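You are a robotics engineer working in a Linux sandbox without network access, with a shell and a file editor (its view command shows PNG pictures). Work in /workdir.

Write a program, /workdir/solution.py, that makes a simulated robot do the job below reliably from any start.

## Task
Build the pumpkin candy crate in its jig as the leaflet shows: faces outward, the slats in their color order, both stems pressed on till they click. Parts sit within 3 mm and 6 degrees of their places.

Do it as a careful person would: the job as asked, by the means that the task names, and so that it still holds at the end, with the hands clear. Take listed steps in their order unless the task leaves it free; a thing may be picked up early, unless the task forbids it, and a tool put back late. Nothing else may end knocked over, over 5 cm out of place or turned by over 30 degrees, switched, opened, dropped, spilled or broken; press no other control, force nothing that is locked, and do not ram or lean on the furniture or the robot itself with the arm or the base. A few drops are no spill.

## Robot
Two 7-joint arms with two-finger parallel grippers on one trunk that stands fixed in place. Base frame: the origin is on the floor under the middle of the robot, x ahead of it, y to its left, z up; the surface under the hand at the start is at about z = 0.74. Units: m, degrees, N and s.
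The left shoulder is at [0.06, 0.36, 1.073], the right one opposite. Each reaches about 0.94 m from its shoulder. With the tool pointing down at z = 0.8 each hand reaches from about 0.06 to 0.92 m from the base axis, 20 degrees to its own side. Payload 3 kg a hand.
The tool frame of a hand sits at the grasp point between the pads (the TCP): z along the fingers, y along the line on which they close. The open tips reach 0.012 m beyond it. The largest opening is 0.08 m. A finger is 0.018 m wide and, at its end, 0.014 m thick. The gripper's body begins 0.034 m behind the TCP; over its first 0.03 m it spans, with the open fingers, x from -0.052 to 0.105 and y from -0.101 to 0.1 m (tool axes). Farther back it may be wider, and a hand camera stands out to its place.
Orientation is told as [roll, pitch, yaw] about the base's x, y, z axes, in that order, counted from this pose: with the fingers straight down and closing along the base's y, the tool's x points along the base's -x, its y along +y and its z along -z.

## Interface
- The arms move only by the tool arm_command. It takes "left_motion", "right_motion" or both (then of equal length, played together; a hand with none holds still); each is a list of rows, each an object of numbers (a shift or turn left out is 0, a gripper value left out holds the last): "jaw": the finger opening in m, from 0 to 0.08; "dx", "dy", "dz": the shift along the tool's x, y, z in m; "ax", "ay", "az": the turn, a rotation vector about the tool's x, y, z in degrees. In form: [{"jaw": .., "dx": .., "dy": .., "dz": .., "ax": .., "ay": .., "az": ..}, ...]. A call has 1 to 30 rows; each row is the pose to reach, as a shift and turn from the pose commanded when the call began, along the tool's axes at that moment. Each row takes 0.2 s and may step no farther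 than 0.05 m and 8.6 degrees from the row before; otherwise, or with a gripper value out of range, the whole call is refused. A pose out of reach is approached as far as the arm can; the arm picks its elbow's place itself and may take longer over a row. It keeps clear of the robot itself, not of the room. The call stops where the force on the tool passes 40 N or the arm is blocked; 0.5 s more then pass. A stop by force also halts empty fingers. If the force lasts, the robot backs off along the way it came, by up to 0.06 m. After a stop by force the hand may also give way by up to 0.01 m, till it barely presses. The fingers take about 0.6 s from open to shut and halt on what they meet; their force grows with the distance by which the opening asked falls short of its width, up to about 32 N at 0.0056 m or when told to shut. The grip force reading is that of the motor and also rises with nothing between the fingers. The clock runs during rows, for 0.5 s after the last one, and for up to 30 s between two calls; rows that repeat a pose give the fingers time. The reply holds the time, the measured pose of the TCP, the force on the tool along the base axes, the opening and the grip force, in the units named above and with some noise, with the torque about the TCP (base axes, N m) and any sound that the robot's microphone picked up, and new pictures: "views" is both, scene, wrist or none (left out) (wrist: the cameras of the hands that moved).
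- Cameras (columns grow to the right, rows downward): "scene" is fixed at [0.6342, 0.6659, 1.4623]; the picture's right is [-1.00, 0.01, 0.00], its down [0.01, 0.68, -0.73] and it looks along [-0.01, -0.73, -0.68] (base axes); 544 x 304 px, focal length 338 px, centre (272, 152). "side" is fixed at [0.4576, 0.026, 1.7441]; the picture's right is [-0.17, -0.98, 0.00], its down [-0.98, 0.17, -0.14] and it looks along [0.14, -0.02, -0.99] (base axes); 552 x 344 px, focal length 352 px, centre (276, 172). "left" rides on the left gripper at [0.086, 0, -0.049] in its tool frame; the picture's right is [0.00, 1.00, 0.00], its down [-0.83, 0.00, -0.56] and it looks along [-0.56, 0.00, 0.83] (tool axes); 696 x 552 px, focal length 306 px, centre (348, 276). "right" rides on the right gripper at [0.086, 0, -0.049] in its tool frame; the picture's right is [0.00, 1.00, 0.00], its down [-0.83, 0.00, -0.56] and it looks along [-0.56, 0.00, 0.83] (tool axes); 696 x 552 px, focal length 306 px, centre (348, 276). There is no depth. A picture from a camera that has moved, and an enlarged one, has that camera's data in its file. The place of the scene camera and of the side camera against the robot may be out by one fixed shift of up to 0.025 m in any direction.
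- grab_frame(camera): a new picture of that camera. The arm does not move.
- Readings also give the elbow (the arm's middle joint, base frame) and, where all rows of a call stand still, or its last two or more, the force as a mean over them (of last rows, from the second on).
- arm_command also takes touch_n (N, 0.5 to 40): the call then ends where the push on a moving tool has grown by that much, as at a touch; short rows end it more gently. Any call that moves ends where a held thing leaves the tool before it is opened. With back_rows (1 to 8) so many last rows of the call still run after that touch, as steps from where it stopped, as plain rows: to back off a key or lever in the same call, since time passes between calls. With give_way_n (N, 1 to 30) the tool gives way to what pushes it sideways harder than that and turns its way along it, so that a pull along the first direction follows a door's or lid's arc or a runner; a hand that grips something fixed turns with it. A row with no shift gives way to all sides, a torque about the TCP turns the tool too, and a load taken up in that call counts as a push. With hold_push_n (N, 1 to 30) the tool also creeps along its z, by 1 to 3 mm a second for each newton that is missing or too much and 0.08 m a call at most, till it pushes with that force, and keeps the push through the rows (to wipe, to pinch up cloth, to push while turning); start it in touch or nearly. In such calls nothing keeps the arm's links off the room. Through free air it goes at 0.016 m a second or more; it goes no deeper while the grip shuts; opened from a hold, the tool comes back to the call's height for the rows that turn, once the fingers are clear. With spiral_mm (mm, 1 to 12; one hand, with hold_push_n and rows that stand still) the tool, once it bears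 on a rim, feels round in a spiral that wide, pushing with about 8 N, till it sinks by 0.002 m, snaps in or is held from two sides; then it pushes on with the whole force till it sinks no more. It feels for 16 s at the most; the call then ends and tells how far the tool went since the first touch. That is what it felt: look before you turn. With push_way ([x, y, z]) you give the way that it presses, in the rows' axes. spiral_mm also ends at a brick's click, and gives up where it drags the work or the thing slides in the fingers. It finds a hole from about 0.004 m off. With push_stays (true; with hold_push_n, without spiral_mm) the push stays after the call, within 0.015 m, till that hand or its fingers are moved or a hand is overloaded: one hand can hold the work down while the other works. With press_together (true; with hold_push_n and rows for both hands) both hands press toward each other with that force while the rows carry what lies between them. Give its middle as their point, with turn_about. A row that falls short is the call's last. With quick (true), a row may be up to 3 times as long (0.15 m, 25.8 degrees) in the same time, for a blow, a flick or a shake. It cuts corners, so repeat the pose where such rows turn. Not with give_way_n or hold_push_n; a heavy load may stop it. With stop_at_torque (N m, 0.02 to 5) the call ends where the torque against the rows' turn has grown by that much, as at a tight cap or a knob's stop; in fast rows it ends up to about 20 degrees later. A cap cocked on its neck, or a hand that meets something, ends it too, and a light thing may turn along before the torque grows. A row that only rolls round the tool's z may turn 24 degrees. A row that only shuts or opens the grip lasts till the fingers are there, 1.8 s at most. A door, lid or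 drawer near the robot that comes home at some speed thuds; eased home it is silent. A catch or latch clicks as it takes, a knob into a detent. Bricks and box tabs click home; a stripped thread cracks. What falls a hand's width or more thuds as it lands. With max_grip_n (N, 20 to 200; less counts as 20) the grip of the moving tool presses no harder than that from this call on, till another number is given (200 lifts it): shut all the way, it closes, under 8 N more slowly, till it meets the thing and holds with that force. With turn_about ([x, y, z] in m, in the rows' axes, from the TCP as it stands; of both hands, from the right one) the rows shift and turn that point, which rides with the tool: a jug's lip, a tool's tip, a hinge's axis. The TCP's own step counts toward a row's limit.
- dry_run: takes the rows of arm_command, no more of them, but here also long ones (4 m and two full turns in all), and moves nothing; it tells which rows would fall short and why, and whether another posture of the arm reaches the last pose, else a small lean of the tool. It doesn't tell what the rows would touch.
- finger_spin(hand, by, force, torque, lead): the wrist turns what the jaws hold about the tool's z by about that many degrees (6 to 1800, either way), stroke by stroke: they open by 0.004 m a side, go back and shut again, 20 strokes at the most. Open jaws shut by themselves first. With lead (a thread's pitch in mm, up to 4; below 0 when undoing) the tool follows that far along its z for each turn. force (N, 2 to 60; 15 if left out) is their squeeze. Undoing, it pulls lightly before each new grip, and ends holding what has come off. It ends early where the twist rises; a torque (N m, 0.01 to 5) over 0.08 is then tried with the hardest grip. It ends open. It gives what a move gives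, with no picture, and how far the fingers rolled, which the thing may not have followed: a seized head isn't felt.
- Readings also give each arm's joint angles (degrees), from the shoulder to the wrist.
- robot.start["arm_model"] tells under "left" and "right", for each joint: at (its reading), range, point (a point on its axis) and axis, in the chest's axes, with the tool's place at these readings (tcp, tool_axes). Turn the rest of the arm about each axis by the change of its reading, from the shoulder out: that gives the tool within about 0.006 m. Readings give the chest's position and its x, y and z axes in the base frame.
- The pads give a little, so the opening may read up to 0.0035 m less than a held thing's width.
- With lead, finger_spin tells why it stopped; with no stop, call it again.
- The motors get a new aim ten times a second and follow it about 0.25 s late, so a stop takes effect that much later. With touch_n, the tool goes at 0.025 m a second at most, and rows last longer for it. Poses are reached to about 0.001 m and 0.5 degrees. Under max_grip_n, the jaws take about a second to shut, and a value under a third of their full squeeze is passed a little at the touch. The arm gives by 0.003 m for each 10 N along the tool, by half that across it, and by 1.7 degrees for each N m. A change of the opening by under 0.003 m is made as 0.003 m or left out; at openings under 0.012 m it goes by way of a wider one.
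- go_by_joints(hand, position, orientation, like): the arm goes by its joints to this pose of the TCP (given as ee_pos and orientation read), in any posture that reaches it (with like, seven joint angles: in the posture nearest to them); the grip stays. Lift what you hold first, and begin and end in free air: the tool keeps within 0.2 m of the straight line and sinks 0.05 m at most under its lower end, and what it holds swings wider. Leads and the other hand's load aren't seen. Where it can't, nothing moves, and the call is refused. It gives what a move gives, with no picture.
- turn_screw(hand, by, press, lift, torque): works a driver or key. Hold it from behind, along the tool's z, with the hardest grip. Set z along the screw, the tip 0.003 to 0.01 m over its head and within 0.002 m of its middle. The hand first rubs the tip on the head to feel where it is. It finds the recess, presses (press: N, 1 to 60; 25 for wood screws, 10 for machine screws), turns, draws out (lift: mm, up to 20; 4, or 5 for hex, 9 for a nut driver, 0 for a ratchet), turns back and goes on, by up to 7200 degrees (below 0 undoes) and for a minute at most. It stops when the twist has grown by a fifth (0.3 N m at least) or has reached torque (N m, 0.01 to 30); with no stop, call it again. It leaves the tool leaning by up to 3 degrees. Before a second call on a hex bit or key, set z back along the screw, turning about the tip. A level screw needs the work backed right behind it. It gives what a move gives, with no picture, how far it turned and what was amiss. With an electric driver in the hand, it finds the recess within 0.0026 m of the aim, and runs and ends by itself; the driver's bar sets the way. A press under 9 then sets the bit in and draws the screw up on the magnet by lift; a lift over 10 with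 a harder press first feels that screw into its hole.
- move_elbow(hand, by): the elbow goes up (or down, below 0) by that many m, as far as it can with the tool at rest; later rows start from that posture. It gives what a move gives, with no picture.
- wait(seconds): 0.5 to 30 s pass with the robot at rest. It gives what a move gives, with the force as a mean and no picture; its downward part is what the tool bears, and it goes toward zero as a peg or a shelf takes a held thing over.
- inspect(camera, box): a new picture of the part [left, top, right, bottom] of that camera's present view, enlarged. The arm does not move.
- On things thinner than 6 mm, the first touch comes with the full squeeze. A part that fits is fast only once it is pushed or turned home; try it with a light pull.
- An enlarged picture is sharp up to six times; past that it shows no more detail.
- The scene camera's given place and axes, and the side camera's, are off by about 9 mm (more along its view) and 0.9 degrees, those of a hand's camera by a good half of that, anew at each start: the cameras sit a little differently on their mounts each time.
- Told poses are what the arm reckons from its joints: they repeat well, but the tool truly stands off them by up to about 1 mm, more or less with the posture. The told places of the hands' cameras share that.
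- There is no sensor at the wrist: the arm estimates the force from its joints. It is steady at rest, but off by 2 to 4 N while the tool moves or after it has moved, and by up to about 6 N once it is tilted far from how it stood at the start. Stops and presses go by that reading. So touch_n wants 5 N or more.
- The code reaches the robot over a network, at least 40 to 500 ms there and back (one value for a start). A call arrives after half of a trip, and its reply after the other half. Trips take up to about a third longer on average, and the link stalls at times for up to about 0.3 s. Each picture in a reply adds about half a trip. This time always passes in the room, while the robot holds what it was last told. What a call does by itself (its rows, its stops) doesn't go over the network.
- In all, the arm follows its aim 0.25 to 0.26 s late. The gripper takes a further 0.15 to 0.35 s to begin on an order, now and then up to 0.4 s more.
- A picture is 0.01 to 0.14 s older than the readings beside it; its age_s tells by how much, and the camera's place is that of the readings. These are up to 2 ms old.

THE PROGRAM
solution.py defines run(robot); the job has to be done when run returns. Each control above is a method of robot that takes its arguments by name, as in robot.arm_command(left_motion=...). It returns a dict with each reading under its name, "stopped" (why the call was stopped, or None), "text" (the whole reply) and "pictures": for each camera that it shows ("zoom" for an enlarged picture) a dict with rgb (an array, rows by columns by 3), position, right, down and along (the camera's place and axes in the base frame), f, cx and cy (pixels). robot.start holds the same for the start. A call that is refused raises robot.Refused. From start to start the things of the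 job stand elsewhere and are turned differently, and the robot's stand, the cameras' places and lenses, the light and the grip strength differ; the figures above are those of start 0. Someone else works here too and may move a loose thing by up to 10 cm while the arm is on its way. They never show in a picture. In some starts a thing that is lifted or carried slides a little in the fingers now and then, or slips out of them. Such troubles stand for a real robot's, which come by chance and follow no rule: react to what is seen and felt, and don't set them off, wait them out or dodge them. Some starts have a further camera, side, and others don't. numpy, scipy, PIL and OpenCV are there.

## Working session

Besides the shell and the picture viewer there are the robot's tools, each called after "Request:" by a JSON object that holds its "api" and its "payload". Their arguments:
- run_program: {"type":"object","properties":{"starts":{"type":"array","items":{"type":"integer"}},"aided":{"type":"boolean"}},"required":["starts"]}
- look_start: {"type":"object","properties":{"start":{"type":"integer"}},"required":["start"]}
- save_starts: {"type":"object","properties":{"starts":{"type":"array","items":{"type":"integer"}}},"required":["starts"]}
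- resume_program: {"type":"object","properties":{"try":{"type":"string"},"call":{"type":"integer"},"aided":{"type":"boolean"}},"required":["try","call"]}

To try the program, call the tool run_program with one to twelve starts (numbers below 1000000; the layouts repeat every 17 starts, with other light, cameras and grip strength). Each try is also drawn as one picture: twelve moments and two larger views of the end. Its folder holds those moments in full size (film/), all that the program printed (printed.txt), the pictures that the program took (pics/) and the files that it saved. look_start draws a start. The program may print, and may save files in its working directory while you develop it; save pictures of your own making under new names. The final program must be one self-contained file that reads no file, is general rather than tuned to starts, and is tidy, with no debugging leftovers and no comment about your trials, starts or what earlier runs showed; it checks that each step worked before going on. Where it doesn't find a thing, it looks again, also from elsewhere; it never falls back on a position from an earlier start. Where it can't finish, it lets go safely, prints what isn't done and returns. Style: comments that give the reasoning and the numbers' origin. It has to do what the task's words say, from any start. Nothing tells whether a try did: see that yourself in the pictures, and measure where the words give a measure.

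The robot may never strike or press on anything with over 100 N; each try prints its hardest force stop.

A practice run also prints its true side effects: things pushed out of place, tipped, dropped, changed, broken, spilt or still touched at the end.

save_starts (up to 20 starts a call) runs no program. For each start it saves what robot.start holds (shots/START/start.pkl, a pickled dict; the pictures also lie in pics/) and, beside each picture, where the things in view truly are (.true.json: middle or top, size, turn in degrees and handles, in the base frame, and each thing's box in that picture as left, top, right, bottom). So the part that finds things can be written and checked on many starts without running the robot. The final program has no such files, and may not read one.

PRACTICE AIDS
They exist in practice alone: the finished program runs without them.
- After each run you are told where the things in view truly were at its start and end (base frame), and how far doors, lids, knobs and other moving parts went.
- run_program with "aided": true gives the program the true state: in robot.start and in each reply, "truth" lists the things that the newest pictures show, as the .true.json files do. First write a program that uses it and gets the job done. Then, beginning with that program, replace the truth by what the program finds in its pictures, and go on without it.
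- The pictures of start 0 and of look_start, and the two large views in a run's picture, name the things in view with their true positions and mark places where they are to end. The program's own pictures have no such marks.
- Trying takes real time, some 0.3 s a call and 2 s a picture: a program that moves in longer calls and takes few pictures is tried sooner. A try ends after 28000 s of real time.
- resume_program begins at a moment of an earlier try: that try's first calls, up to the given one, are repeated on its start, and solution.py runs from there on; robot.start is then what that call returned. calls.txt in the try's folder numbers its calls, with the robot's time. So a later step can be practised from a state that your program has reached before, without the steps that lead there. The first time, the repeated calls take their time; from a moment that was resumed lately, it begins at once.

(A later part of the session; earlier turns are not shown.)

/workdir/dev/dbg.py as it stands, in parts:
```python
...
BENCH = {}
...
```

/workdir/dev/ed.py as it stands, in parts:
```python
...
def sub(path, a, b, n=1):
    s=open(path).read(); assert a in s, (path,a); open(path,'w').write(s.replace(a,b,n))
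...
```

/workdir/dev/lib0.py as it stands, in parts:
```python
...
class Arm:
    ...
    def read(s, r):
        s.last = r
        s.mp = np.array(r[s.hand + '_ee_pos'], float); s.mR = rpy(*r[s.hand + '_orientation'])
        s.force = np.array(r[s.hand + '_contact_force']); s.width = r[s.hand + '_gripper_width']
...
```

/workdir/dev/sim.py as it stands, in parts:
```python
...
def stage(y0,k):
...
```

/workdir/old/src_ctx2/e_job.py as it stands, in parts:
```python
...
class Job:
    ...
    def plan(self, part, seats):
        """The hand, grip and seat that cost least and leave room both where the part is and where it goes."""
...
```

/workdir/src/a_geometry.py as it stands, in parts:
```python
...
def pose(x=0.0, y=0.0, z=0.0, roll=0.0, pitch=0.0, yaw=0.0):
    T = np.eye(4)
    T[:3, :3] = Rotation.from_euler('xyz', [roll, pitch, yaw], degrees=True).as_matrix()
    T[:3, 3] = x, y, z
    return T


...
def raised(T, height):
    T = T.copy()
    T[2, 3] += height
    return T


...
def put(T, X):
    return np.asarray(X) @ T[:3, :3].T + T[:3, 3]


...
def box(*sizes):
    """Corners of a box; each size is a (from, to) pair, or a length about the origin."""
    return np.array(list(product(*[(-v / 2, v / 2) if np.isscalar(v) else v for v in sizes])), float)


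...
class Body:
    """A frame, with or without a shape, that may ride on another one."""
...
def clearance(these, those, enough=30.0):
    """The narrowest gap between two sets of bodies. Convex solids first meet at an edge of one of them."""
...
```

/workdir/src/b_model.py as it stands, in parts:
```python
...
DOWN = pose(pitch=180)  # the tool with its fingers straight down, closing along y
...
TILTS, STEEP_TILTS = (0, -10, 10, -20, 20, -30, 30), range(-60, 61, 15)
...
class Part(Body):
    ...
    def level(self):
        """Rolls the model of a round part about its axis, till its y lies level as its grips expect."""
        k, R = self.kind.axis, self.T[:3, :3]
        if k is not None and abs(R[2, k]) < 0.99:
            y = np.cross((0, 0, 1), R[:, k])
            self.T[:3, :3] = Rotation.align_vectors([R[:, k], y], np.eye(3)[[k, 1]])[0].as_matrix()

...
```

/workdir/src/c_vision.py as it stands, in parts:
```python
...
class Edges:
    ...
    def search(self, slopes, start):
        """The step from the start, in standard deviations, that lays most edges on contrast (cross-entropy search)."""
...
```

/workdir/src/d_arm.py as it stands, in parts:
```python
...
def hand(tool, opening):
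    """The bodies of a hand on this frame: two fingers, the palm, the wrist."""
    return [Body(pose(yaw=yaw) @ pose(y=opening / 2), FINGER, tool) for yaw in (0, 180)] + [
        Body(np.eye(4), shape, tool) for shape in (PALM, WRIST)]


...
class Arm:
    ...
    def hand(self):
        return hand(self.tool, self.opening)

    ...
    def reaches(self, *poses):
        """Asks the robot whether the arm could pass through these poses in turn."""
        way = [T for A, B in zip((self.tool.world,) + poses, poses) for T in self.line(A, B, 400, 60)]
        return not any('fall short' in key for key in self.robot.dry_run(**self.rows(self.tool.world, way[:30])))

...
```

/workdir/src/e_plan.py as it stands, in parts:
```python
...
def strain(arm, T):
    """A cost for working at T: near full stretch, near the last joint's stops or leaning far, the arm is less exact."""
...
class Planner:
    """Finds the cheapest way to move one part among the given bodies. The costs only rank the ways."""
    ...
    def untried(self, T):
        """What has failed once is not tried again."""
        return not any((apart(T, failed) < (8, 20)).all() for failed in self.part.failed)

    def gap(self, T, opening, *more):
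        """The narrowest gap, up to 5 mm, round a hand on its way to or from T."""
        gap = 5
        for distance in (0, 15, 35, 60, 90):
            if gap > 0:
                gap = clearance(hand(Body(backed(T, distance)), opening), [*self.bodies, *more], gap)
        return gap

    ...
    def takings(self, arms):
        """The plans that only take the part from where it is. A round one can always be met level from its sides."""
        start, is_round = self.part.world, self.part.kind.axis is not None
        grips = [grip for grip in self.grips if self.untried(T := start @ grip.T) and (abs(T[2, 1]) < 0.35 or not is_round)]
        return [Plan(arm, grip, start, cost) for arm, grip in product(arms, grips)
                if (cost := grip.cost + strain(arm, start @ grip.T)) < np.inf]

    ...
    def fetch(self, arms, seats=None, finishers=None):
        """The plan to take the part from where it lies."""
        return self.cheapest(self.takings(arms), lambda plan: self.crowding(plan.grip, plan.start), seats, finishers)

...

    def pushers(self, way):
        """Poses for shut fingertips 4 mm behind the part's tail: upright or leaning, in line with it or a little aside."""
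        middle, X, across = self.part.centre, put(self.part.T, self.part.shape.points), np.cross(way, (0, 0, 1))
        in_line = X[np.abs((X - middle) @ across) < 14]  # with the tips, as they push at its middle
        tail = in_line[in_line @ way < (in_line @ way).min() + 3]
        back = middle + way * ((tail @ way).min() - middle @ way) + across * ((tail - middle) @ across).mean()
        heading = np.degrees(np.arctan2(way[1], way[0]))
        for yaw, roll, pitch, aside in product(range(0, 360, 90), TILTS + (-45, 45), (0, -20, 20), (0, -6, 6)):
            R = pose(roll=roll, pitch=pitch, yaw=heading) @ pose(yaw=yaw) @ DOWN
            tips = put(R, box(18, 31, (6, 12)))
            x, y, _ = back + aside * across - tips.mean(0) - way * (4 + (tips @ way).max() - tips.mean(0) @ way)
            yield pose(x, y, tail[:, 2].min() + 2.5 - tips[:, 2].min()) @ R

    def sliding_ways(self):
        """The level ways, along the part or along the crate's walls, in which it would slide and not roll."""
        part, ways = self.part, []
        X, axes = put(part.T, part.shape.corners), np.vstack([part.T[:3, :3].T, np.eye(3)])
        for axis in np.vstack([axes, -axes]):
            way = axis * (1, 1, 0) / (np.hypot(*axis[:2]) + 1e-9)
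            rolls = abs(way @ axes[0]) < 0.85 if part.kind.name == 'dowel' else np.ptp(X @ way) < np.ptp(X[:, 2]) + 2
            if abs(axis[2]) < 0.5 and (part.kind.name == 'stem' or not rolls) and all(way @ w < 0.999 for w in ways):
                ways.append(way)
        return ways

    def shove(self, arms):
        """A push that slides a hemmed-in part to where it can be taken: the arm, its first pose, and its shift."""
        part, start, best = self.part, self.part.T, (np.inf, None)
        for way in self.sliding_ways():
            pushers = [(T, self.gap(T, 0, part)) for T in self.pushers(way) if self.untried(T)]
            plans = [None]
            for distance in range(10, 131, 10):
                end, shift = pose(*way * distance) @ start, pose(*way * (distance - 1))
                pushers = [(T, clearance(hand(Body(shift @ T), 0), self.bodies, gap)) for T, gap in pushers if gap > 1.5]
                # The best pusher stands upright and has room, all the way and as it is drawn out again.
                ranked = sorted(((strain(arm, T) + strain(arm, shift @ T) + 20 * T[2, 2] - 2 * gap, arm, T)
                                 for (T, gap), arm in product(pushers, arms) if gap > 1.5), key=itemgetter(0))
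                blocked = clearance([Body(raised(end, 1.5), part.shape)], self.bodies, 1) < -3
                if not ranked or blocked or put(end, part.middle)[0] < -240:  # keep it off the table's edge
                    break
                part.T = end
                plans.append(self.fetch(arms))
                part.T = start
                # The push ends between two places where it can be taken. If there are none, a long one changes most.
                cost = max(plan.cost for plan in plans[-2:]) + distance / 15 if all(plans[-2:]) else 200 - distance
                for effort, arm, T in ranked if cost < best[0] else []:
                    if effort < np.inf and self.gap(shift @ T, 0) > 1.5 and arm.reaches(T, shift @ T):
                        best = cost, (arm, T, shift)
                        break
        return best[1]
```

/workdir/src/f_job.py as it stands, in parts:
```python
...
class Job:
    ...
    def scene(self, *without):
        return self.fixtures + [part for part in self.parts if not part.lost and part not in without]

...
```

```bash
cd /workdir && cat dev/sim.py dev/lane.py dev/build.sh dev/dbg.py dev/brief.sh; nproc; ls runs | tail -5
```

```text
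# paper robot: python3 dev/sim.py kind first last   (planner + routes only, random resting poses)
exec(open('/workdir/dev/off.py').read())
import warnings, io, contextlib; warnings.filterwarnings('ignore')
LOG=[]; JOB=[None]
def follow(a,poses,jaw=None,touch=None):
    j=JOB[0]
    if jaw is not None: a.opening=jaw if jaw or not getattr(a,'want',0) else a.want
    worst=9
    for T in poses:
        if a.slack(T)<-1: LOG.append('REACH')
        a.tool=Body(np.eye(4),parent=Body(T))
        if a.load: a.load.parent=a.tool
        if j.check: worst=min(worst,clearance(a.hand(),j.scene(j.part)+j.other(a).hand(),2))
    if worst<-0.5: LOG.append(f'HIT{worst:.0f}')
    return False
Arm.follow=follow; Arm.straighten=lambda a:None
def wrap(name,tag):
    f=getattr(Job,name)
    def g(j,*a): LOG.append(tag(*a)); return f(j,*a)
    setattr(Job,name,g)
_g=Job.grasp
def grasp(j,part,arm,grip):
    arm.want=grip.width
    try: _g(j,part,arm,grip)
    finally: arm.want=0
Job.grasp=grasp
wrap('pick',lambda p,pl:f'pick{pl.arm.side[0]}{pl.grip.width:.0f}'); wrap('hand_over',lambda p,pl:f'hand{pl.grip.width:.0f}'); wrap('insert',lambda p,pl:'ins'); wrap('set_down',lambda a:'lay'); wrap('push',lambda p,a,T,s:f'push{np.linalg.norm(s[:3,3]):.0f}')
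if hasattr(Job,'drag'): wrap('drag',lambda p,a,T,s:f'drag{np.linalg.norm(s[:3,3]):.0f}')
Job.measure=lambda j,*a:True; Job.watch=lambda j,*a:True; Job.press=lambda j,*a:None; Job.regroup=lambda j:j.park(*j.arms)
def find(j,part,*a):
    part.lost=False
    for _ in range(6): part.rest(j.scene(part))
    part.level()
Job.find=find
_T=Trouble.__init__
def tr(s,*a): _T(s,*a); LOG.append('!'+a[0][:22]); 
Trouble.__init__=tr
def stage(y0,k):
    j=JOB[0]=fakejob(y0); j.check=False; j.part=None
    j.slats=[j.slats[i] for i in (5,2,0,3,1,4)]
    j.stems[0].T=pose(-155,122,-6); j.stems[1].T=pose(-190,-85,BOARD_Z)@pose(10)@LYING
    for s in j.stems: s.lost=False
    order=[(p,seats[i],seats) for parts,seats in j.steps() for i,p in enumerate(parts)]
    for p,seat,_ in order[:k]: p.T=seat.where(); j.placed[p]=seat
    j.park(*j.arms); j.part=order[k][0]; j.check=True
    return j,order[k][0],[s for s in order[k][2] if s not in j.placed.values()]
def dropped(j,part,rng,seats):
    a,b=put(part.world,part.middle),put(seats[0].where(),part.middle)
    while 1:
        xy=(a+(b-a)*rng.random()**1.5)[:2]+rng.normal(size=2)*45
        R={'end':[pose(roll=90),pose(roll=-90)],'divider':[pose(roll=90),pose(roll=-90)],'slat':[pose(roll=90)],'dowel':[pose()],'stem':[LYING]}[part.kind.name]
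        R=pose(yaw=rng.uniform(0,360) if part.kind.name not in('slat','dowel') else 90+rng.normal()*30)@R[rng.integers(len(R))]; R[:3,3]=0
        for z in range(-24,14,3):
            part.T=pose(*xy,z)@R@pose(*-part.middle)
            part.T=raised(part.T,z-put(part.T,part.shape.corners)[:,2].min())
            if clearance([part],j.scene(part),1)>0: break
        else: continue
        try:
            for _ in range(8): part.rest(j.scene(part))
        except Exception: continue
        if clearance([part],j.scene(part),1)>-1 and xy[0]>-290: return part.level()
KS={'end':(0,1),'slat':(2,3,4,5,6,7),'divider':(8,9),'dowel':(10,),'stem':(11,12)}
def run_case(kind,n,T=None,y0=None,k=None):
    rng=np.random.default_rng(n); y1=rng.choice([-90,-40,10,60]); k1=rng.choice(KS[kind]); y0=y1 if y0 is None else y0; k=k1 if k is None else k
    j,part,seats=stage(y0,k)
    if T is None: dropped(j,part,rng,seats)
    elif np.ndim(T): part.T=T; part.level()
    LOG.clear(); t=time.time(); c=put(part.T,part.middle).round(); s=[round(v) for v in six(part.T)]
    _take=j.take_for_seat
    def take(p,s):
        if sum(l.startswith('!no hand') for l in LOG)>=1 or len(LOG)>12: raise RuntimeError
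        return _take(p,s)
    try:
        with contextlib.redirect_stdout(io.StringIO()): j.deliver(part,seats,take)
        r='ok  '
    except (Trouble,RuntimeError): r='FAIL'
    print(r,kind,n,f'y0={y0} k={k}',s,f'{time.time()-t:.0f}s',' '.join(LOG[:14]),flush=True)
    return j,part
if __name__=='__main__' and len(sys.argv)>3:
    for n in range(int(sys.argv[2]),int(sys.argv[3])): run_case(sys.argv[1],n)
# dowel / slat lying in the lane before the crate: python3 dev/lane.py kind half
import sys; kind,half=sys.argv[1],int(sys.argv[2]); sys.argv=sys.argv[:1]
exec(open('/workdir/dev/sim.py').read())
_stage=stage
def stage(y0,k):
    j,p,s=_stage(y0,k)
    if CONF==1: j.stems[1].T=pose(-112,-80,BOARD_Z)@pose(10)@LYING
    return j,p,s
CONF=0
cases=[(x,y,yaw) for x in ((-133,-125,-110,-95,-83) if kind=='dowel' else (-126,-110,-90)) for y,yaw in ((0,90),(20,90),(-75,90))]
for n,(x,y,yaw) in enumerate(cases):
    if n%2==half: run_case(kind,n,pose(x,y,-14,yaw=yaw) if kind=='dowel' else pose(x,y,-17,90,0,yaw),(60,10,-40,-90)[n%4],10 if kind=='dowel' else 6)
#!/bin/bash
# build.sh [final]
cd /workdir
if [ "$1" = final ]; then cat src/*.py > solution.py; else cat src/*.py dev/dbg.py > solution.py; fi
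python3 -c "import solution" && wc -l solution.py


# ======== practice only ========
import time, pickle, traceback, warnings
warnings.filterwarnings('ignore', 'Gimbal')
_run, _fit, _support = run, fit, support
_n = [0]; _J = [None]; _t0 = time.process_time()
np.set_printoptions(precision=2, suppress=True, linewidth=200)
def _log(*a): print(f'[{time.process_time() - _t0:5.0f}]', *a)
def _draw(view, bodies, scene):
    im = view.rgb.copy()
    for b in bodies:
        X, uv, n, w = view.outline(b, scene)
        for (u, v), k in zip(uv, w):
            cv2.circle(im, (int(u * 16), int(v * 16)), 10, (0, 255, 255) if k == 1 else (255, 0, 255), -1, cv2.LINE_AA, 4)
    return im
def _show(views, body, s):
    _n[0] += 1
    j = _J[0]; scene = j.scene()
    ims = [_draw(v, [body] + [b for b in j.landmarks() if b is not body], scene) for v in views[:4]]
    cv2.imwrite(f'v{_n[0]:03d}.jpg', np.hstack([cv2.resize(i, (696, 552)) for i in ims])[..., ::-1], [1, 88])
    _dump(f'v{_n[0]:03d}.pkl', views, body, scene)
    _log(f'  v{_n[0]:03d} sup {s:.2f}', getattr(body, 'name', ''), _six(body.world), 'bias', *[offset(np.eye(4), v.tool.T)[:3].round(1) for v in views[:2]])
def _name(b): return next(k for k, v in globals().items() if v is b.shape)
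def _dump(path, views, body, scene):
    pickle.dump(dict(views=[dict(jpg=cv2.imencode('.jpg', v.rgb, [1, 97])[1], f=v.f, c=v.centre + .5, tool=v.tool.world, mount=v.mount.T, hands=[(_name(b), b.world) for b in v.hands]) for v in views],
                     scene=[(_name(b), b.world) for b in scene], tints=[b.tint for b in scene], body=scene.index(body) if body in scene else None), open(path, 'wb'))
def _six(T): return np.r_[T[:3, 3], Rotation.from_matrix(T[:3, :3]).as_euler('xyz', degrees=True)].round(1).tolist()
def _wrap(cls, name, after=None, before=None):
    f = getattr(cls, name, None)
    if f is None: return
    def g(self, *a, **k):
        if before: before(self, *a, **k)
        r = f(self, *a, **k)
        if after: after(self, r, *a, **k)
        return r
    setattr(cls, name, g)
def _truth(j, name):
    r = j.robot.grab_frame(camera='scene')
    return [(put(j.stand.T, np.array(t['centre']) * 1000 - AHEAD).round(0).tolist(), t['yaw'], t['tilt']) for t in r.get('truth', []) if name in t['name']]
_wrap(Job, '__init__', lambda j, r, robot: _J.__setitem__(0, j))
_wrap(Arm, 'note', lambda a, r, reply: setattr(a, 'force', np.array(reply.get(a.side + '_mean force', reply[a.side + '_contact_force']))))
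def _cal(j, views):
    _log('kit', _six(pose(*AHEAD) @ inv(j.stand.T)), 'mounts', *[offset(MOUNT, a.mount.T) for a in j.arms], len(views), 'views; ends', [round(e.T[0, 0]) for e in j.ends])
    for k in range(0, len(views), 4): _show(views[k:k + 4], j.floor, support(views[k:k + 4], j.floor, j.scene()))
_wrap(Job, 'calibrate', _cal)
_wrap(Job, 'sort_slats', lambda j, r, v: _log('slats', [int(s.T[0, 3]) for s in j.slats]))
_wrap(Job, 'settle', lambda j, r, part, views, play: _show(views, part, r))
_P = [None]
def _plan(j, part, p, tag='PLAN'):
    _P[0] = p
    g = p.goal(p.drop) @ p.grip.T if p.seat else p.start @ p.grip.T
    _log(f'call {_calls[0]}', tag, part.name, p.arm.side, 'cost', round(p.cost - (p.seat.cost if p.seat else 0), 1), 'drop', p.drop, 'w', round(p.grip.width), 'grip', _six(p.grip.T @ DOWN), 'from', _six(p.start @ p.grip.T @ DOWN), 'to', _six(g @ DOWN) if p.seat else None, 'slack', round(p.arm.slack(p.start @ p.grip.T)), round(p.arm.slack(g)))
_wrap(Job, 'pick', before=_plan)
_wrap(Job, 'hand_over', before=lambda j, part, p: _plan(j, part, p, 'HANDOVER'))
_wrap(Job, 'insert', before=lambda j, part, p: _plan(j, part, p, 'insert'))
_wrap(Job, 'push', before=lambda j, part, arm, T, s: _log(f'call {_calls[0]} PLAN PUSH', arm.side, _six(T @ DOWN), s[:3, 3].round().tolist()))
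_wrap(Job, 'regroup', lambda j, r: _log('  regroup', _six(pose(*AHEAD) @ inv(j.stand.T))))
_wrap(Job, 'set_down', lambda j, r, arm: _log(f'call {_calls[0]} LAY', _six(arm.tool.world @ DOWN)))
def _held(j, r, part, *a):
    plan = _P[0]
    if not plan.seat: return
    _log('    off seat', offset(np.eye(4), pose(*-plan.goal()[:3, 3]) @ part.world @ inv(plan.goal()) @ pose(*plan.goal()[:3, 3])).round(1), 'in hand', offset(np.eye(4), part.T @ plan.grip.T).round(1), 'w', round(plan.arm.opening, 1), 'F', plan.arm.force)
_wrap(Job, 'measure_held', _held)
_wrap(Job, 'find', before=lambda j, part, *a, **k: _log(f'call {_calls[0]} FIND', part.name), after=lambda j, r, part, *a, **k: _log('  found', _six(part.world), 'axis', part.world[:3, 2]))
_wrap(Job, 'survey', lambda j, r: (_n.__setitem__(0, _n[0] + 1), _dump(f'v{_n[0]:03d}.pkl', r, None, j.scene()), _log(f'  survey v{_n[0]:03d}')))
_wrap(Job, 'close_ups', lambda j, r, t, size: _log('  close-ups of', t.round(), len(r)))
def _rev(j):
    f = j.close_ups
    def g(t, size):
        views = f(t, size); del j.close_ups
        _show(views, j.floor, 0)
        _log('REVIEW', [(p.name[:3], sum(len(v.outline(p, j.scene())[0]) for v in views), round(support(views, p, j.scene()), 2)) for p in j.placed])
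        return views
    j.close_ups = g
_wrap(Job, 'review', before=_rev)
_wrap(Job, 'press', before=lambda j, part: _log(f'call {_calls[0]} PRESS'))
_wrap(Arm, 'follow', lambda a, r, *x, **k: r and _log('   touch', a.side, a.force))
_calls = [0]
# drop bench: in aided tries only, the jaws open once somewhere on a part's first carry
BENCH = {}
_follow, _brng, _dropped = Arm.follow, [None], []
_due = {}
def _bench_pick(j, p, plan):
    if 'truth' not in j.robot.start: return
    if _brng[0] is None: _brng[0] = np.random.default_rng(int(1e4 * sum(np.abs(j.robot.start['left_ee_pos']))) + BENCH.get('seed', 0))
    _due.clear()
    if _dropped.count(id(p)) < BENCH.get('again_' + p.kind.name, 1):
        _dropped.append(id(p))
        if _brng[0].random() < BENCH.get(p.name.replace(' ', '_'), BENCH.get(p.kind.name, 0)): _due[id(p)] = int(_brng[0].uniform(*BENCH.get('rows', (6, 24))))
_wrap(Job, 'pick', before=_bench_pick)
def _bench_follow(a, poses, jaw=None, touch=None):
    p = a.load
    if p and id(p) in _due and not touch and jaw is None:
        k = _due[id(p)]; _due[id(p)] -= len(poses)
        if k <= len(poses):
            del _due[id(p)]
            if k > 3: _follow(a, poses[:k - 3])
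            m = a.rows(a.tool.world, (poses[max(0, k - 3):k + 1] + [poses[min(k, len(poses) - 1)]] * 8)[:8])
            for r in m[a.side + '_motion'][1:]: r['jaw'] = min(.08, a.grip.width / 1000 + .03)
            a.note(a.robot.arm_command(**m)); a.note(a.robot.wait(seconds=1))
            _log(f'call {_calls[0]} BENCH DROP', p.name, 'at', _six(p.world), k, len(poses))
            p.lost = True; a.unload(); a.set_jaws(a.grip.opening)
            _log('   BENCH truth', _truth(_J[0], p.name.split()[0]))
            raise Trouble('it slipped from the fingers')
    return _follow(a, poses, jaw, touch)
Arm.follow = _bench_follow
def _found(j, r, part, *a, **k):
    if 'truth' in j.robot.start:
        c = put(part.world, (part.shape.low + part.shape.high) / 2)
        t = _truth(j, part.name.split()[0])
        _log('  found centre', c.round(), 'truth', sorted(t, key=lambda t: np.linalg.norm(t[0] - c))[:1])
_wrap(Job, 'find', _found)
class _Robot:
    def __init__(s, r): s._r = r
    def __getattr__(s, k):
        v = getattr(s._r, k)
        if k in ('arm_command', 'inspect', 'grab_frame', 'dry_run', 'wait', 'go_by_joints', 'move_elbow'):
            def g(**kw):
                _calls[0] += 1
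                r = v(**kw)
                if k == 'dry_run':
                    for key in r:
                        if 'fall short' in key: _log('   dry', key[:5], r[key][:170])
                elif r.get('stopped') and 'as was asked' not in r['stopped']: _log('   STOP', r['stopped'][:120])
                if k in ('arm_command', 'go_by_joints', 'move_elbow'):
                    side = kw.get('hand') or ('left' if 'left_motion' in kw else 'right')
                    if k == 'go_by_joints': _log('      J', _calls[0], side, np.round(r[side + '_joint angles']).astype(int).tolist(), 'elbow', r[side + '_elbow'], 'at', r[side + '_ee_pos'], r[side + '_orientation'])
                if _calls[0] > BENCH.get('stop', 1e9): raise RuntimeError('enough')
                if r.get('heard'): _log('   HEARD', r['heard'])
                return r
            return g
        return v
_deliver = Job.deliver
def _bench_deliver(j, part, seats, take):
    try: return _deliver(j, part, seats, take)
    except Trouble:
        if 'truth' not in j.robot.start or part in j.ends + j.slats[:4] or j.holder(part): raise
        _log('BENCH gives up on', part.name, _truth(j, part.name.split()[0])); j.park(*j.arms); j.placed[part] = seats[0] if seats else None; part.shape = Shape(box(1,1,1))
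Job.deliver = _bench_deliver
_Tinit = Trouble.__init__
def _tr(self, *a):
    _Tinit(self, *a); _log(f'call {_calls[0]} TROUBLE', *a)
Trouble.__init__ = _tr
def run(robot):
    import sys, io
    out = sys.stdout; sys.stdout = buf = io.StringIO()
    try:
        _run(_Robot(robot))
    except Exception:
        traceback.print_exc(file=buf)
    finally:
        sys.stdout = out
    text = buf.getvalue(); open('log.txt', 'w').write(text)
    keep = [l[8:].replace('TROUBLE ', '').replace('call ', '')[:44] for l in text.splitlines() if 'TROUBLE' in l and 'slipped' not in l or 'Error' in l or 'STOP' in l and 'left the' not in l]
    print('placed', len(_J[0].placed), 'calls', _calls[0], 'cpu', round(time.process_time() - _t0), 'drops', text.count('BENCH DROP'), '+', text.count('left the tool'), 'gave up', text.count('could not be put'), '|', ' |'.join(keep)[-140:])
#!/bin/bash
# brief.sh run_dir [cols] : the main events of a log
grep -E "PLAN|insert|FIND|found|TROUBLE|STOP|HEARD|PRESS|touch|Error|File|HAND|LAY|BENCH" /workdir/runs/$1/log.txt | cut -c9- | sed -E 's/([0-9])\.[0-9]+/\1/g; s/-0([],])/0\1/g; s/, /,/g; s/  +/ /g; s/^call //' | cut -c1-${2:-170}
2
028_start52
028_start54
028_start55
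028_start57
028_start58
```

```bash
cd /workdir && dev/build.sh && cat dev/off.py && cat > dev/lane1.py <<'EOF'
import sys; sys.argv=sys.argv[:1]
exec(open('/workdir/dev/sim.py').read())
for x,y,y0 in ((-133,0,60),(-83,0,60)):
    j,part,seats=stage(y0,10)
    part.T=pose(x,y,-14,yaw=90); part.level()
    pl=Planner(part,j.scene(part),3.5)
    start=part.T
    print('case',x,y,y0)
    for way in pl.sliding_ways():
        pushers=[(T,pl.gap(T,0,part)) for T in pl.pushers(way)]
        out=[]
        for d in range(10,131,10):
            end,shift=pose(*way*d)@start,pose(*way*(d-1))
            pushers=[(T,clearance(hand(Body(shift@T),0),pl.bodies,g)) for T,g in pushers if g>1.5]
            n=sum(g>1.5 and any(strain(a,T)+strain(a,shift@T)<np.inf for a in j.arms) for T,g in pushers)
            blocked=clearance([Body(raised(end,1.5),part.shape)],pl.bodies,1)
            part.T=end; p=pl.fetch(j.arms); part.T=start
            out.append(f'{d}:{n},{blocked:.0f},{p and round(p.cost)}')
        print(way.round(1),*out,flush=True)
EOF
time python3 dev/lane1.py
```

```text
1906 solution.py
import sys,glob,pickle,time
exec(''.join(open(f).read() for f in sorted(glob.glob('/workdir/src/*.py'))))
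np.set_printoptions(precision=2, suppress=True, linewidth=200)
def six(T): return np.r_[T[:3, 3], Rotation.from_matrix(T[:3, :3]).as_euler('xyz', degrees=True)].round(1).tolist()
def load(path):
    d=pickle.load(open(path,'rb')); B=lambda l:[Body(T,globals()[n]) for n,T in l]
    scene=B(d['scene'])
    for b,t in zip(scene,d.get('tints',[])): b.tint=t
    views=[View(dict(rgb=cv2.imdecode(v['jpg'],1),f=v['f'],cx=v['c'][0],cy=v['c'][1]),Body(v['tool']),Body(v['mount']),B(v['hands'])) for v in d['views']]
    return views,scene[d['body']] if d['body'] is not None else None,scene
def draw(view, bodies, scene, k=1):
    im = cv2.resize(view.rgb,None,fx=k,fy=k,interpolation=cv2.INTER_CUBIC)
    for b in bodies:
        X, uv, n, w = view.outline(b, scene)
        for (u, v), q in zip((uv+.5)*k-.5, w):
            cv2.circle(im, (int(u * 16), int(v * 16)), 10, (0, 255, 255) if q == 1 else (255, 0, 255), -1, cv2.LINE_AA, 4)
    return im
def rect(view,T,xr,yr,ppm=4,grid=10,gain=1.0):
    a=np.arange(xr[0]*ppm,xr[1]*ppm)/ppm; b=np.arange(yr[1]*ppm,yr[0]*ppm,-1)/ppm
    X=np.stack(np.broadcast_arrays(a[None,:],b[:,None],0.),-1)
    im=np.clip(sample(view.rgb.astype(np.float32),view.pixels(X,T))*gain,0,255).astype(np.uint8).copy()
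    for g in range(-400,400,grid):
        u=int((g-xr[0])*ppm); v=int((yr[1]-g)*ppm)
        if 0<=u<im.shape[1]: im[::4,u]=(0,255,255); cv2.putText(im,str(g),(u+2,10),0,.35,(255,255,0))
        if 0<=v<im.shape[0]: im[v,::4]=(0,255,255); cv2.putText(im,str(g),(1,v-2),0,.35,(255,255,0))
    return im
def save(im,p='/tmp/a.png'): cv2.imwrite(p,im[...,::-1])
class Fake:
    def __init__(s,n=0): s.start=pickle.load(open(f'/workdir/shots/{n}/start.pkl','rb'))
    def dry_run(s,**k): return {}
def fakejob(y0=10):
    j=Job(Fake()); j.stand.T=pose(-1,-y0); return j
case -133 0 60
[0. 1. 0.] 10:21,1,None 20:12,1,None 30:0,1,None 40:0,1,None 50:0,1,None 60:0,1,None 70:0,1,None 80:0,1,19 90:0,0,18 100:0,-3,17 110:0,-3,18 120:0,-3,16 130:0,-3,14
[-0. -1. -0.] 10:9,1,None 20:5,1,None 30:0,1,None 40:0,1,None 50:0,1,None 60:0,1,None 70:0,1,21 80:0,1,19 90:0,-9,None 100:0,-9,18 110:0,-9,None 120:0,-9,14 130:0,-9,None
case -83 0 60
[0. 1. 0.] 10:0,0,None 20:0,0,None 30:0,0,None 40:0,0,None 50:0,0,22 60:0,0,21 70:0,0,20 80:0,0,19 90:0,0,18 100:0,-5,17 110:0,-4,16 120:0,-4,15 130:0,-4,14
[-0. -1. -0.] 10:4,0,None 20:0,0,None 30:0,0,None 40:0,0,None 50:0,0,20 60:0,0,19 70:0,0,18 80:0,0,17 90:0,-9,17 100:0,-9,15 110:0,-9,14 120:0,-9,15 130:0,-9,12
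real	0m39.632s
user	0m39.513s
sys	0m0.072s
```

```bash
cd /workdir && for r in runs/026_* runs/028_* runs/02[2-5]_*; do grep -H -A1 "BENCH DROP dowel" $r/log.txt 2>/dev/null | grep truth | sed -E 's/.*runs\/([^/]*)\/.*truth/\1/' ; done; grep -l "FIND dowel" runs/*/log.txt | wc -l; for r in $(grep -l "FIND dowel" runs/*/log.txt); do echo $r $(grep -A40 "FIND dowel" $r | grep "found \[" | head -3 | sed -E 's/.*found (\[[^]]*\]).*/\1/') $(grep -c "BENCH DROP dowel" $r); done
```

```text
026_start51 [([0.0, -1.0, 105.0], -90.0, 46)]
026_start53 [([-127.0, 3.0, -14.0], -90.0, 6)]
026_start56 [([-155.0, -1.0, -4.0], -90.0, 45)]
026_start57 [([-0.0, -0.0, 104.0], -90.0, 27)]
028_start50 [([-132.0, 1.0, -13.0], -90.0, 47)]
028_start51 [([-171.0, 2.0, -5.0], -109.0, 29)]
028_start52 [([-116.0, -2.0, -13.0], -95.0, 2)]
028_start54 [([-155.0, 1.0, -4.0], -90.0, 9)]
023_start24 [([-112.0, 7.0, -9.0], -89.0, 26)]
024_start23 [([-93.0, -2.0, -11.0], -82.0, 25)]
024_start23 [([-173.0, -235.0, 5.0], -18.0, 135)]
024_start27 [([-155.0, -0.0, -4.0], -89.0, 63)]
024_start27 [([-126.0, 18.0, -14.0], -90.0, 85)]
11
runs/023_start24/log.txt [-151.4, -0.4, 0.4, 0.0, -3.2, 85.3] [-112.0, 6.7, -9.7, 0.0, 3.0, 91.4] [-82.9, -41.0, -7.8, 0.0, 4.3, 97.8] 1
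runs/024_start23/log.txt [-92.1, -2.2, -11.3, 0.0, 2.3, 97.9] [-92.8, 0.6, -11.4, -0.0, 2.3, 97.9] [-90.4, -15.6, -10.8, 0.0, -2.5, -82.1] 2
runs/024_start27/log.txt [-154.4, 0.1, -3.4, 0.0, -0.0, 90.5] [-126.7, 18.4, -13.4, 0.0, -0.3, -90.7] [-125.5, 76.3, -13.7, 0.0, -0.4, -91.1] 2
runs/026_start51/log.txt [0.1, -0.0, 104.0, -0.0, 0.3, 90.2] 1
runs/026_start53/log.txt [-127.1, 2.3, -13.7, 0.0, -0.2, 90.6] [-124.2, 85.5, -13.8, 0.0, -0.0, 91.3] 1
runs/026_start56/log.txt [-155.0, -0.6, -4.1, 0.0, 0.3, 90.0] 1
runs/026_start57/log.txt [0.3, 0.0, 104.3, 0.0, 0.0, 89.8] [-24.3, 123.8, -4.5, -180.0, 70.9, -90.0] 1
runs/028_start50/log.txt [-131.0, 0.1, -13.6, -0.0, -0.2, -90.2] [-131.2, 0.9, -12.8, 0.0, -0.0, -90.3] [-130.9, 0.6, -13.7, 0.0, -0.3, -90.4] 1
runs/028_start51/log.txt [-170.6, 1.7, -5.3, 0.0, -6.6, 70.9] 1
runs/028_start52/log.txt [-116.5, -1.6, -13.8, 0.0, 0.1, 85.5] [-121.5, -1.4, -14.1, 0.0, 0.2, 85.4] [-126.5, -74.6, -13.8, 0.0, 0.3, -94.3] 1
runs/028_start54/log.txt [-154.8, -0.3, -4.2, 0.0, 0.2, 90.1] [-49.6, 0.7, 13.2, -11.8, -0.2, 90.4] 1
```

```bash
cd /workdir && python3 - <<'EOF'
import glob,re,collections
c=collections.Counter(); n=0
for r in sorted(glob.glob('runs/02[1-8]_*/log.txt')):
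    L=open(r).read().splitlines(); n+=1; last=None
    for l in L:
        m=re.search(r'(PLAN|HANDOVER|insert) (\w+( slat)?)',l)
        if m: last=m.group(2).split()[-1]
        if 'left the tool' in l: c[last]+=1
print(n,c)
EOF
```

```text
42 Counter({'slat': 16, 'end': 12, 'stem': 6, 'divider': 5})
```

```bash
cd /workdir && cat dev/ed.py && python3 - <<'EOF'
exec(open('dev/ed.py').read())
s=open(P).read()
i=s.index('    def pushers(self, way):'); k=s.index('    def sliding_ways(self):')
s=s[:i]+'''    def pushers(self, way):
        """Poses for shut fingertips 4 mm behind the part's tail, each with a cost for leaning or standing aside."""
        middle, X, across = self.part.centre, put(self.part.T, self.part.shape.points), np.cross(way, (0, 0, 1))
        in_line = X[np.abs((X - middle) @ across) < 14]  # with the tips, as they push at its middle
        tail = in_line[in_line @ way < (in_line @ way).min() + 3]
        back = middle + way * ((tail @ way).min() - middle @ way) + across * ((tail - middle) @ across).mean()
        heading = np.degrees(np.arctan2(way[1], way[0]))
        for yaw, roll, pitch, aside in product(range(0, 360, 90), TILTS + (-45, 45), (0, -20, 20), range(-10, 11, 5)):
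            R = pose(roll=roll, pitch=pitch, yaw=heading) @ pose(yaw=yaw) @ DOWN
            tips = put(R, box(18, 31, (6, 12)))
            x, y, _ = back + aside * across - tips.mean(0) - way * (4 + (tips @ way).max() - tips.mean(0) @ way)
            yield pose(x, y, tail[:, 2].min() + 2.5 - tips[:, 2].min()) @ R, 20 * R[2, 2] + abs(aside) / 2

'''+s[k:]
i=s.index('    def shove(self, arms):')
s=s[:i]+'''    def shove(self, arms):
        """A push that slides a hemmed-in part to where it can be taken: the arm, its first pose, and its shift."""
        part, start, best = self.part, self.part.T, (np.inf, None)
        for way in self.sliding_ways():
            pushers = [(T, effort, self.gap(T, 0, part)) for T, effort in self.pushers(way) if self.untried(T)]
            plans = [None]
            for distance in range(10, 131, 10):
                end, shift = pose(*way * distance) @ start, pose(*way * (distance - 1))
                pushers = [(T, effort, clearance(hand(Body(shift @ T), 0), self.bodies, gap))
                           for T, effort, gap in pushers if gap > 1.5]
                # The best pusher has room all the way, and also as it is drawn out again.
                ranked = sorted(((effort - 2 * gap + strain(arm, T) + strain(arm, shift @ T), arm, T)
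                                 for (T, effort, gap), arm in product(pushers, arms) if gap > 1.5), key=itemgetter(0))
                blocked = clearance([Body(raised(end, 1.5), part.shape)], self.bodies, 1) < -3
                if not ranked or blocked or put(end, part.middle)[0] < -240:  # keep it off the table's edge
                    break
                part.T = end
                plans.append(self.fetch(arms))
                part.T = start
                # The push ends between two places where it can be taken, or at least at one. Else it is made long.
                costs = [plan.cost if plan else 100 - distance / 4 for plan in plans[-2:]]
                cost = max(costs) + costs[1] + distance / 8
                for effort, arm, T in ranked if cost < best[0] else []:
                    if effort < np.inf and self.gap(shift @ T, 0) > 1.5 and arm.reaches(T, shift @ T):
                        best = cost, (arm, T, shift)
                        break
        return best[1]
'''
open(P,'w').write(s)
sub(P,'''        start, is_round = self.part.world, self.part.kind.axis is not None
        grips = [grip for grip in self.grips if self.untried(T := start @ grip.T) and (abs(T[2, 1]) < 0.35 or not is_round)]
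''','''        start, slant = self.part.world, np.inf if self.part.kind.axis is None else 0.35
        grips = [grip for grip in self.grips if self.untried(T := start @ grip.T) and abs(T[2, 1]) < slant]
''')
EOF
awk 'length>120 {print FILENAME": "FNR": "length}' src/*.py; (timeout 560 python3 dev/lane.py dowel 0 > /tmp/l0.txt 2>&1 &) ; timeout 560 python3 dev/lane.py dowel 1 > /tmp/l1.txt 2>&1; sleep 10; cat /tmp/l0.txt /tmp/l1.txt | cut -c1-190
```

```text
A='src/a_geometry.py'; B='src/b_model.py'; C='src/c_vision.py'; D='src/d_arm.py'; P='src/e_plan.py'; F='src/f_job.py'; G='dev/dbg.py'
def sub(path, a, b, n=1):
    s=open(path).read(); assert a in s, (path,a); open(path,'w').write(s.replace(a,b,n))
def cut(path, a, b, new):
    s=open(path).read(); i=s.index(a); j=s.index(b,i); open(path,'w').write(s[:i]+new+s[j:])
ok   dowel 0 y0=60 k=10 [-133, 0, -14, 0, 0, 90] 25s push129 pickl12 ins
ok   dowel 2 y0=-40 k=10 [-133, -75, -14, 0, 0, 90] 5s pickr12 hand12 ins
ok   dowel 4 y0=60 k=10 [-125, 20, -14, 0, 0, 90] 24s push69 pickl12 ins
ok   dowel 6 y0=-40 k=10 [-110, 0, -14, 0, 0, 90] 25s push89 pickl12 ins
ok   dowel 8 y0=60 k=10 [-110, -75, -14, 0, 0, 90] 2s pickl12 ins
ok   dowel 10 y0=-40 k=10 [-95, 20, -14, 0, 0, 90] 22s push69 pickl12 ins
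ok   dowel 1 y0=10 k=10 [-133, 20, -14, 0, 0, 90] 25s push109 pickl12 ins
ok   dowel 3 y0=-90 k=10 [-125, 0, -14, 0, 0, 90] 24s push89 pickr12 ins
ok   dowel 5 y0=10 k=10 [-125, -75, -14, 0, 0, 90] 5s pickr12 hand12 ins
ok   dowel 7 y0=-90 k=10 [-110, 20, -14, 0, 0, 90] 27s push69 pickr12 ins
ok   dowel 9 y0=10 k=10 [-95, 0, -14, 0, 0, 90] 21s push89 pickl12 ins
ok   dowel 11 y0=-90 k=10 [-95, -75, -14, 0, 0, 90] 1s pickr12 ins
ok   dowel 13 y0=10 k=10 [-83, 20, -14, 0, 0, 90] 17s push69 pickl12 ins
```

```bash
cd /workdir && sleep 200; tail -2 /tmp/l0.txt | cut -c1-200; python3 - <<'EOF'
exec(open('dev/ed.py').read())
sub(P,'''        part, start, best = self.part, self.part.T, (np.inf, None)
''','''        part, start, best = self.part, self.part.T, (np.inf, None)

        def overlap(T):
            return -clearance([Body(raised(T, 1.5), part.shape)], self.bodies, 0)

''')
sub(P,'''                blocked = clearance([Body(raised(end, 1.5), part.shape)], self.bodies, 1) < -3
''','''                blocked = overlap(end) > overlap(start) + 2
''')
EOF
pgrep -fa lane.py
```

```text
FAIL dowel 12 y0=60 k=10 [-83, 0, -14, 0, 0, 90] 126s push9 push9 push9 push9 push9 push9 push9 push9 push9 push9 push9 push9 push9
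ok   dowel 14 y0=-40 k=10 [-83, -75, -14, 0, 0, 90] 2s pickr12 ins
```

```bash
cd /workdir && (timeout 570 sh -c 'python3 dev/sim.py stem 0 24; python3 dev/sim.py end 0 10' > /tmp/s0.txt 2>&1 &) ; timeout 570 sh -c 'python3 dev/sim.py slat 0 14; python3 dev/sim.py divider 0 10' > /tmp/s1.txt 2>&1; sleep 5; cat /tmp/s0.txt /tmp/s1.txt | cut -c1-150 | awk '{ if ($1=="ok" && NF<=15) n++; else print } END {print n" plain ok"}'; pgrep -fa sim.py
```

```text
ok   stem 0 y0=60 k=12 [-132, -91, -7, -180, 77, -68] 17s pickr26 lay pickl26 ins
ok   stem 1 y0=-40 k=12 [-4, -135, -8, 0, 63, -64] 10s pickr31 lay pickl26 ins
ok   stem 2 y0=60 k=11 [-157, 0, -7, -180, 77, -145] 13s pickr26 lay pickl25 ins
ok   stem 3 y0=60 k=11 [-108, 98, -7, 180, 77, 33] 13s pickl27 lay pickl25 ins
ok   stem 4 y0=10 k=12 [-168, -87, -7, 180, 77, -47] 19s pickl30 lay pickl26 ins
ok   stem 5 y0=10 k=12 [2, -137, -7, -180, 77, 156] 10s pickr37 lay pickr25 ins
ok   stem 7 y0=60 k=12 [-42, -118, 4, 180, 43, 97] 10s pickr26 lay pickr25 ins
ok   stem 8 y0=10 k=11 [-150, 158, -7, 180, 76, 28] 14s pickl37 lay pickl25 ins
ok   stem 9 y0=-40 k=12 [-239, -66, -16, 180, 77, -103] 16s pickl39 lay pickr25 ins
ok   stem 11 y0=-90 k=11 [-94, 138, -7, -180, 77, -8] 15s pickr39 lay pickl25 ins
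ok   stem 13 y0=60 k=12 [-115, -108, -7, 180, 77, -174] 17s pickl26 lay pickr25 ins
ok   stem 14 y0=-90 k=12 [-228, -226, -16, 0, 85, 55] 15s pickr30 lay pickl26 ins
ok   stem 15 y0=60 k=12 [-125, -133, -7, 180, 77, -155] 28s pickr26 lay pickr25 ins
ok   stem 16 y0=10 k=12 [-98, -48, -7, 0, 87, 50] 17s pickr34 lay pickr25 ins
ok   stem 18 y0=60 k=11 [-116, 135, -7, 180, 77, 170] 11s pickl26 lay pickl25 ins
ok   stem 19 y0=10 k=11 [-60, 118, -11, 0, 43, -28] 21s pickr36 lay pickl25 ins
ok   stem 20 y0=60 k=11 [-54, 128, -8, 0, 68, -15] 17s pickl39 lay pickl25 ins
ok   stem 21 y0=-40 k=12 [-190, -18, -7, 180, 77, -134] 14s pickl26 lay pickr25 ins
ok   stem 22 y0=60 k=11 [-211, 91, -8, -180, 79, 176] 10s pickr26 lay pickl25 ins
ok   stem 23 y0=-90 k=12 [-102, -199, 11, -180, 77, -126] 9s pickr26 lay pickr25 ins
25 plain ok
```

```bash
cd /workdir && dev/build.sh && cp -r src old/src_ctx7a; wc -l /tmp/s0.txt /tmp/s1.txt
```

```text
1910 solution.py
  34 /tmp/s0.txt
  11 /tmp/s1.txt
  45 total
```

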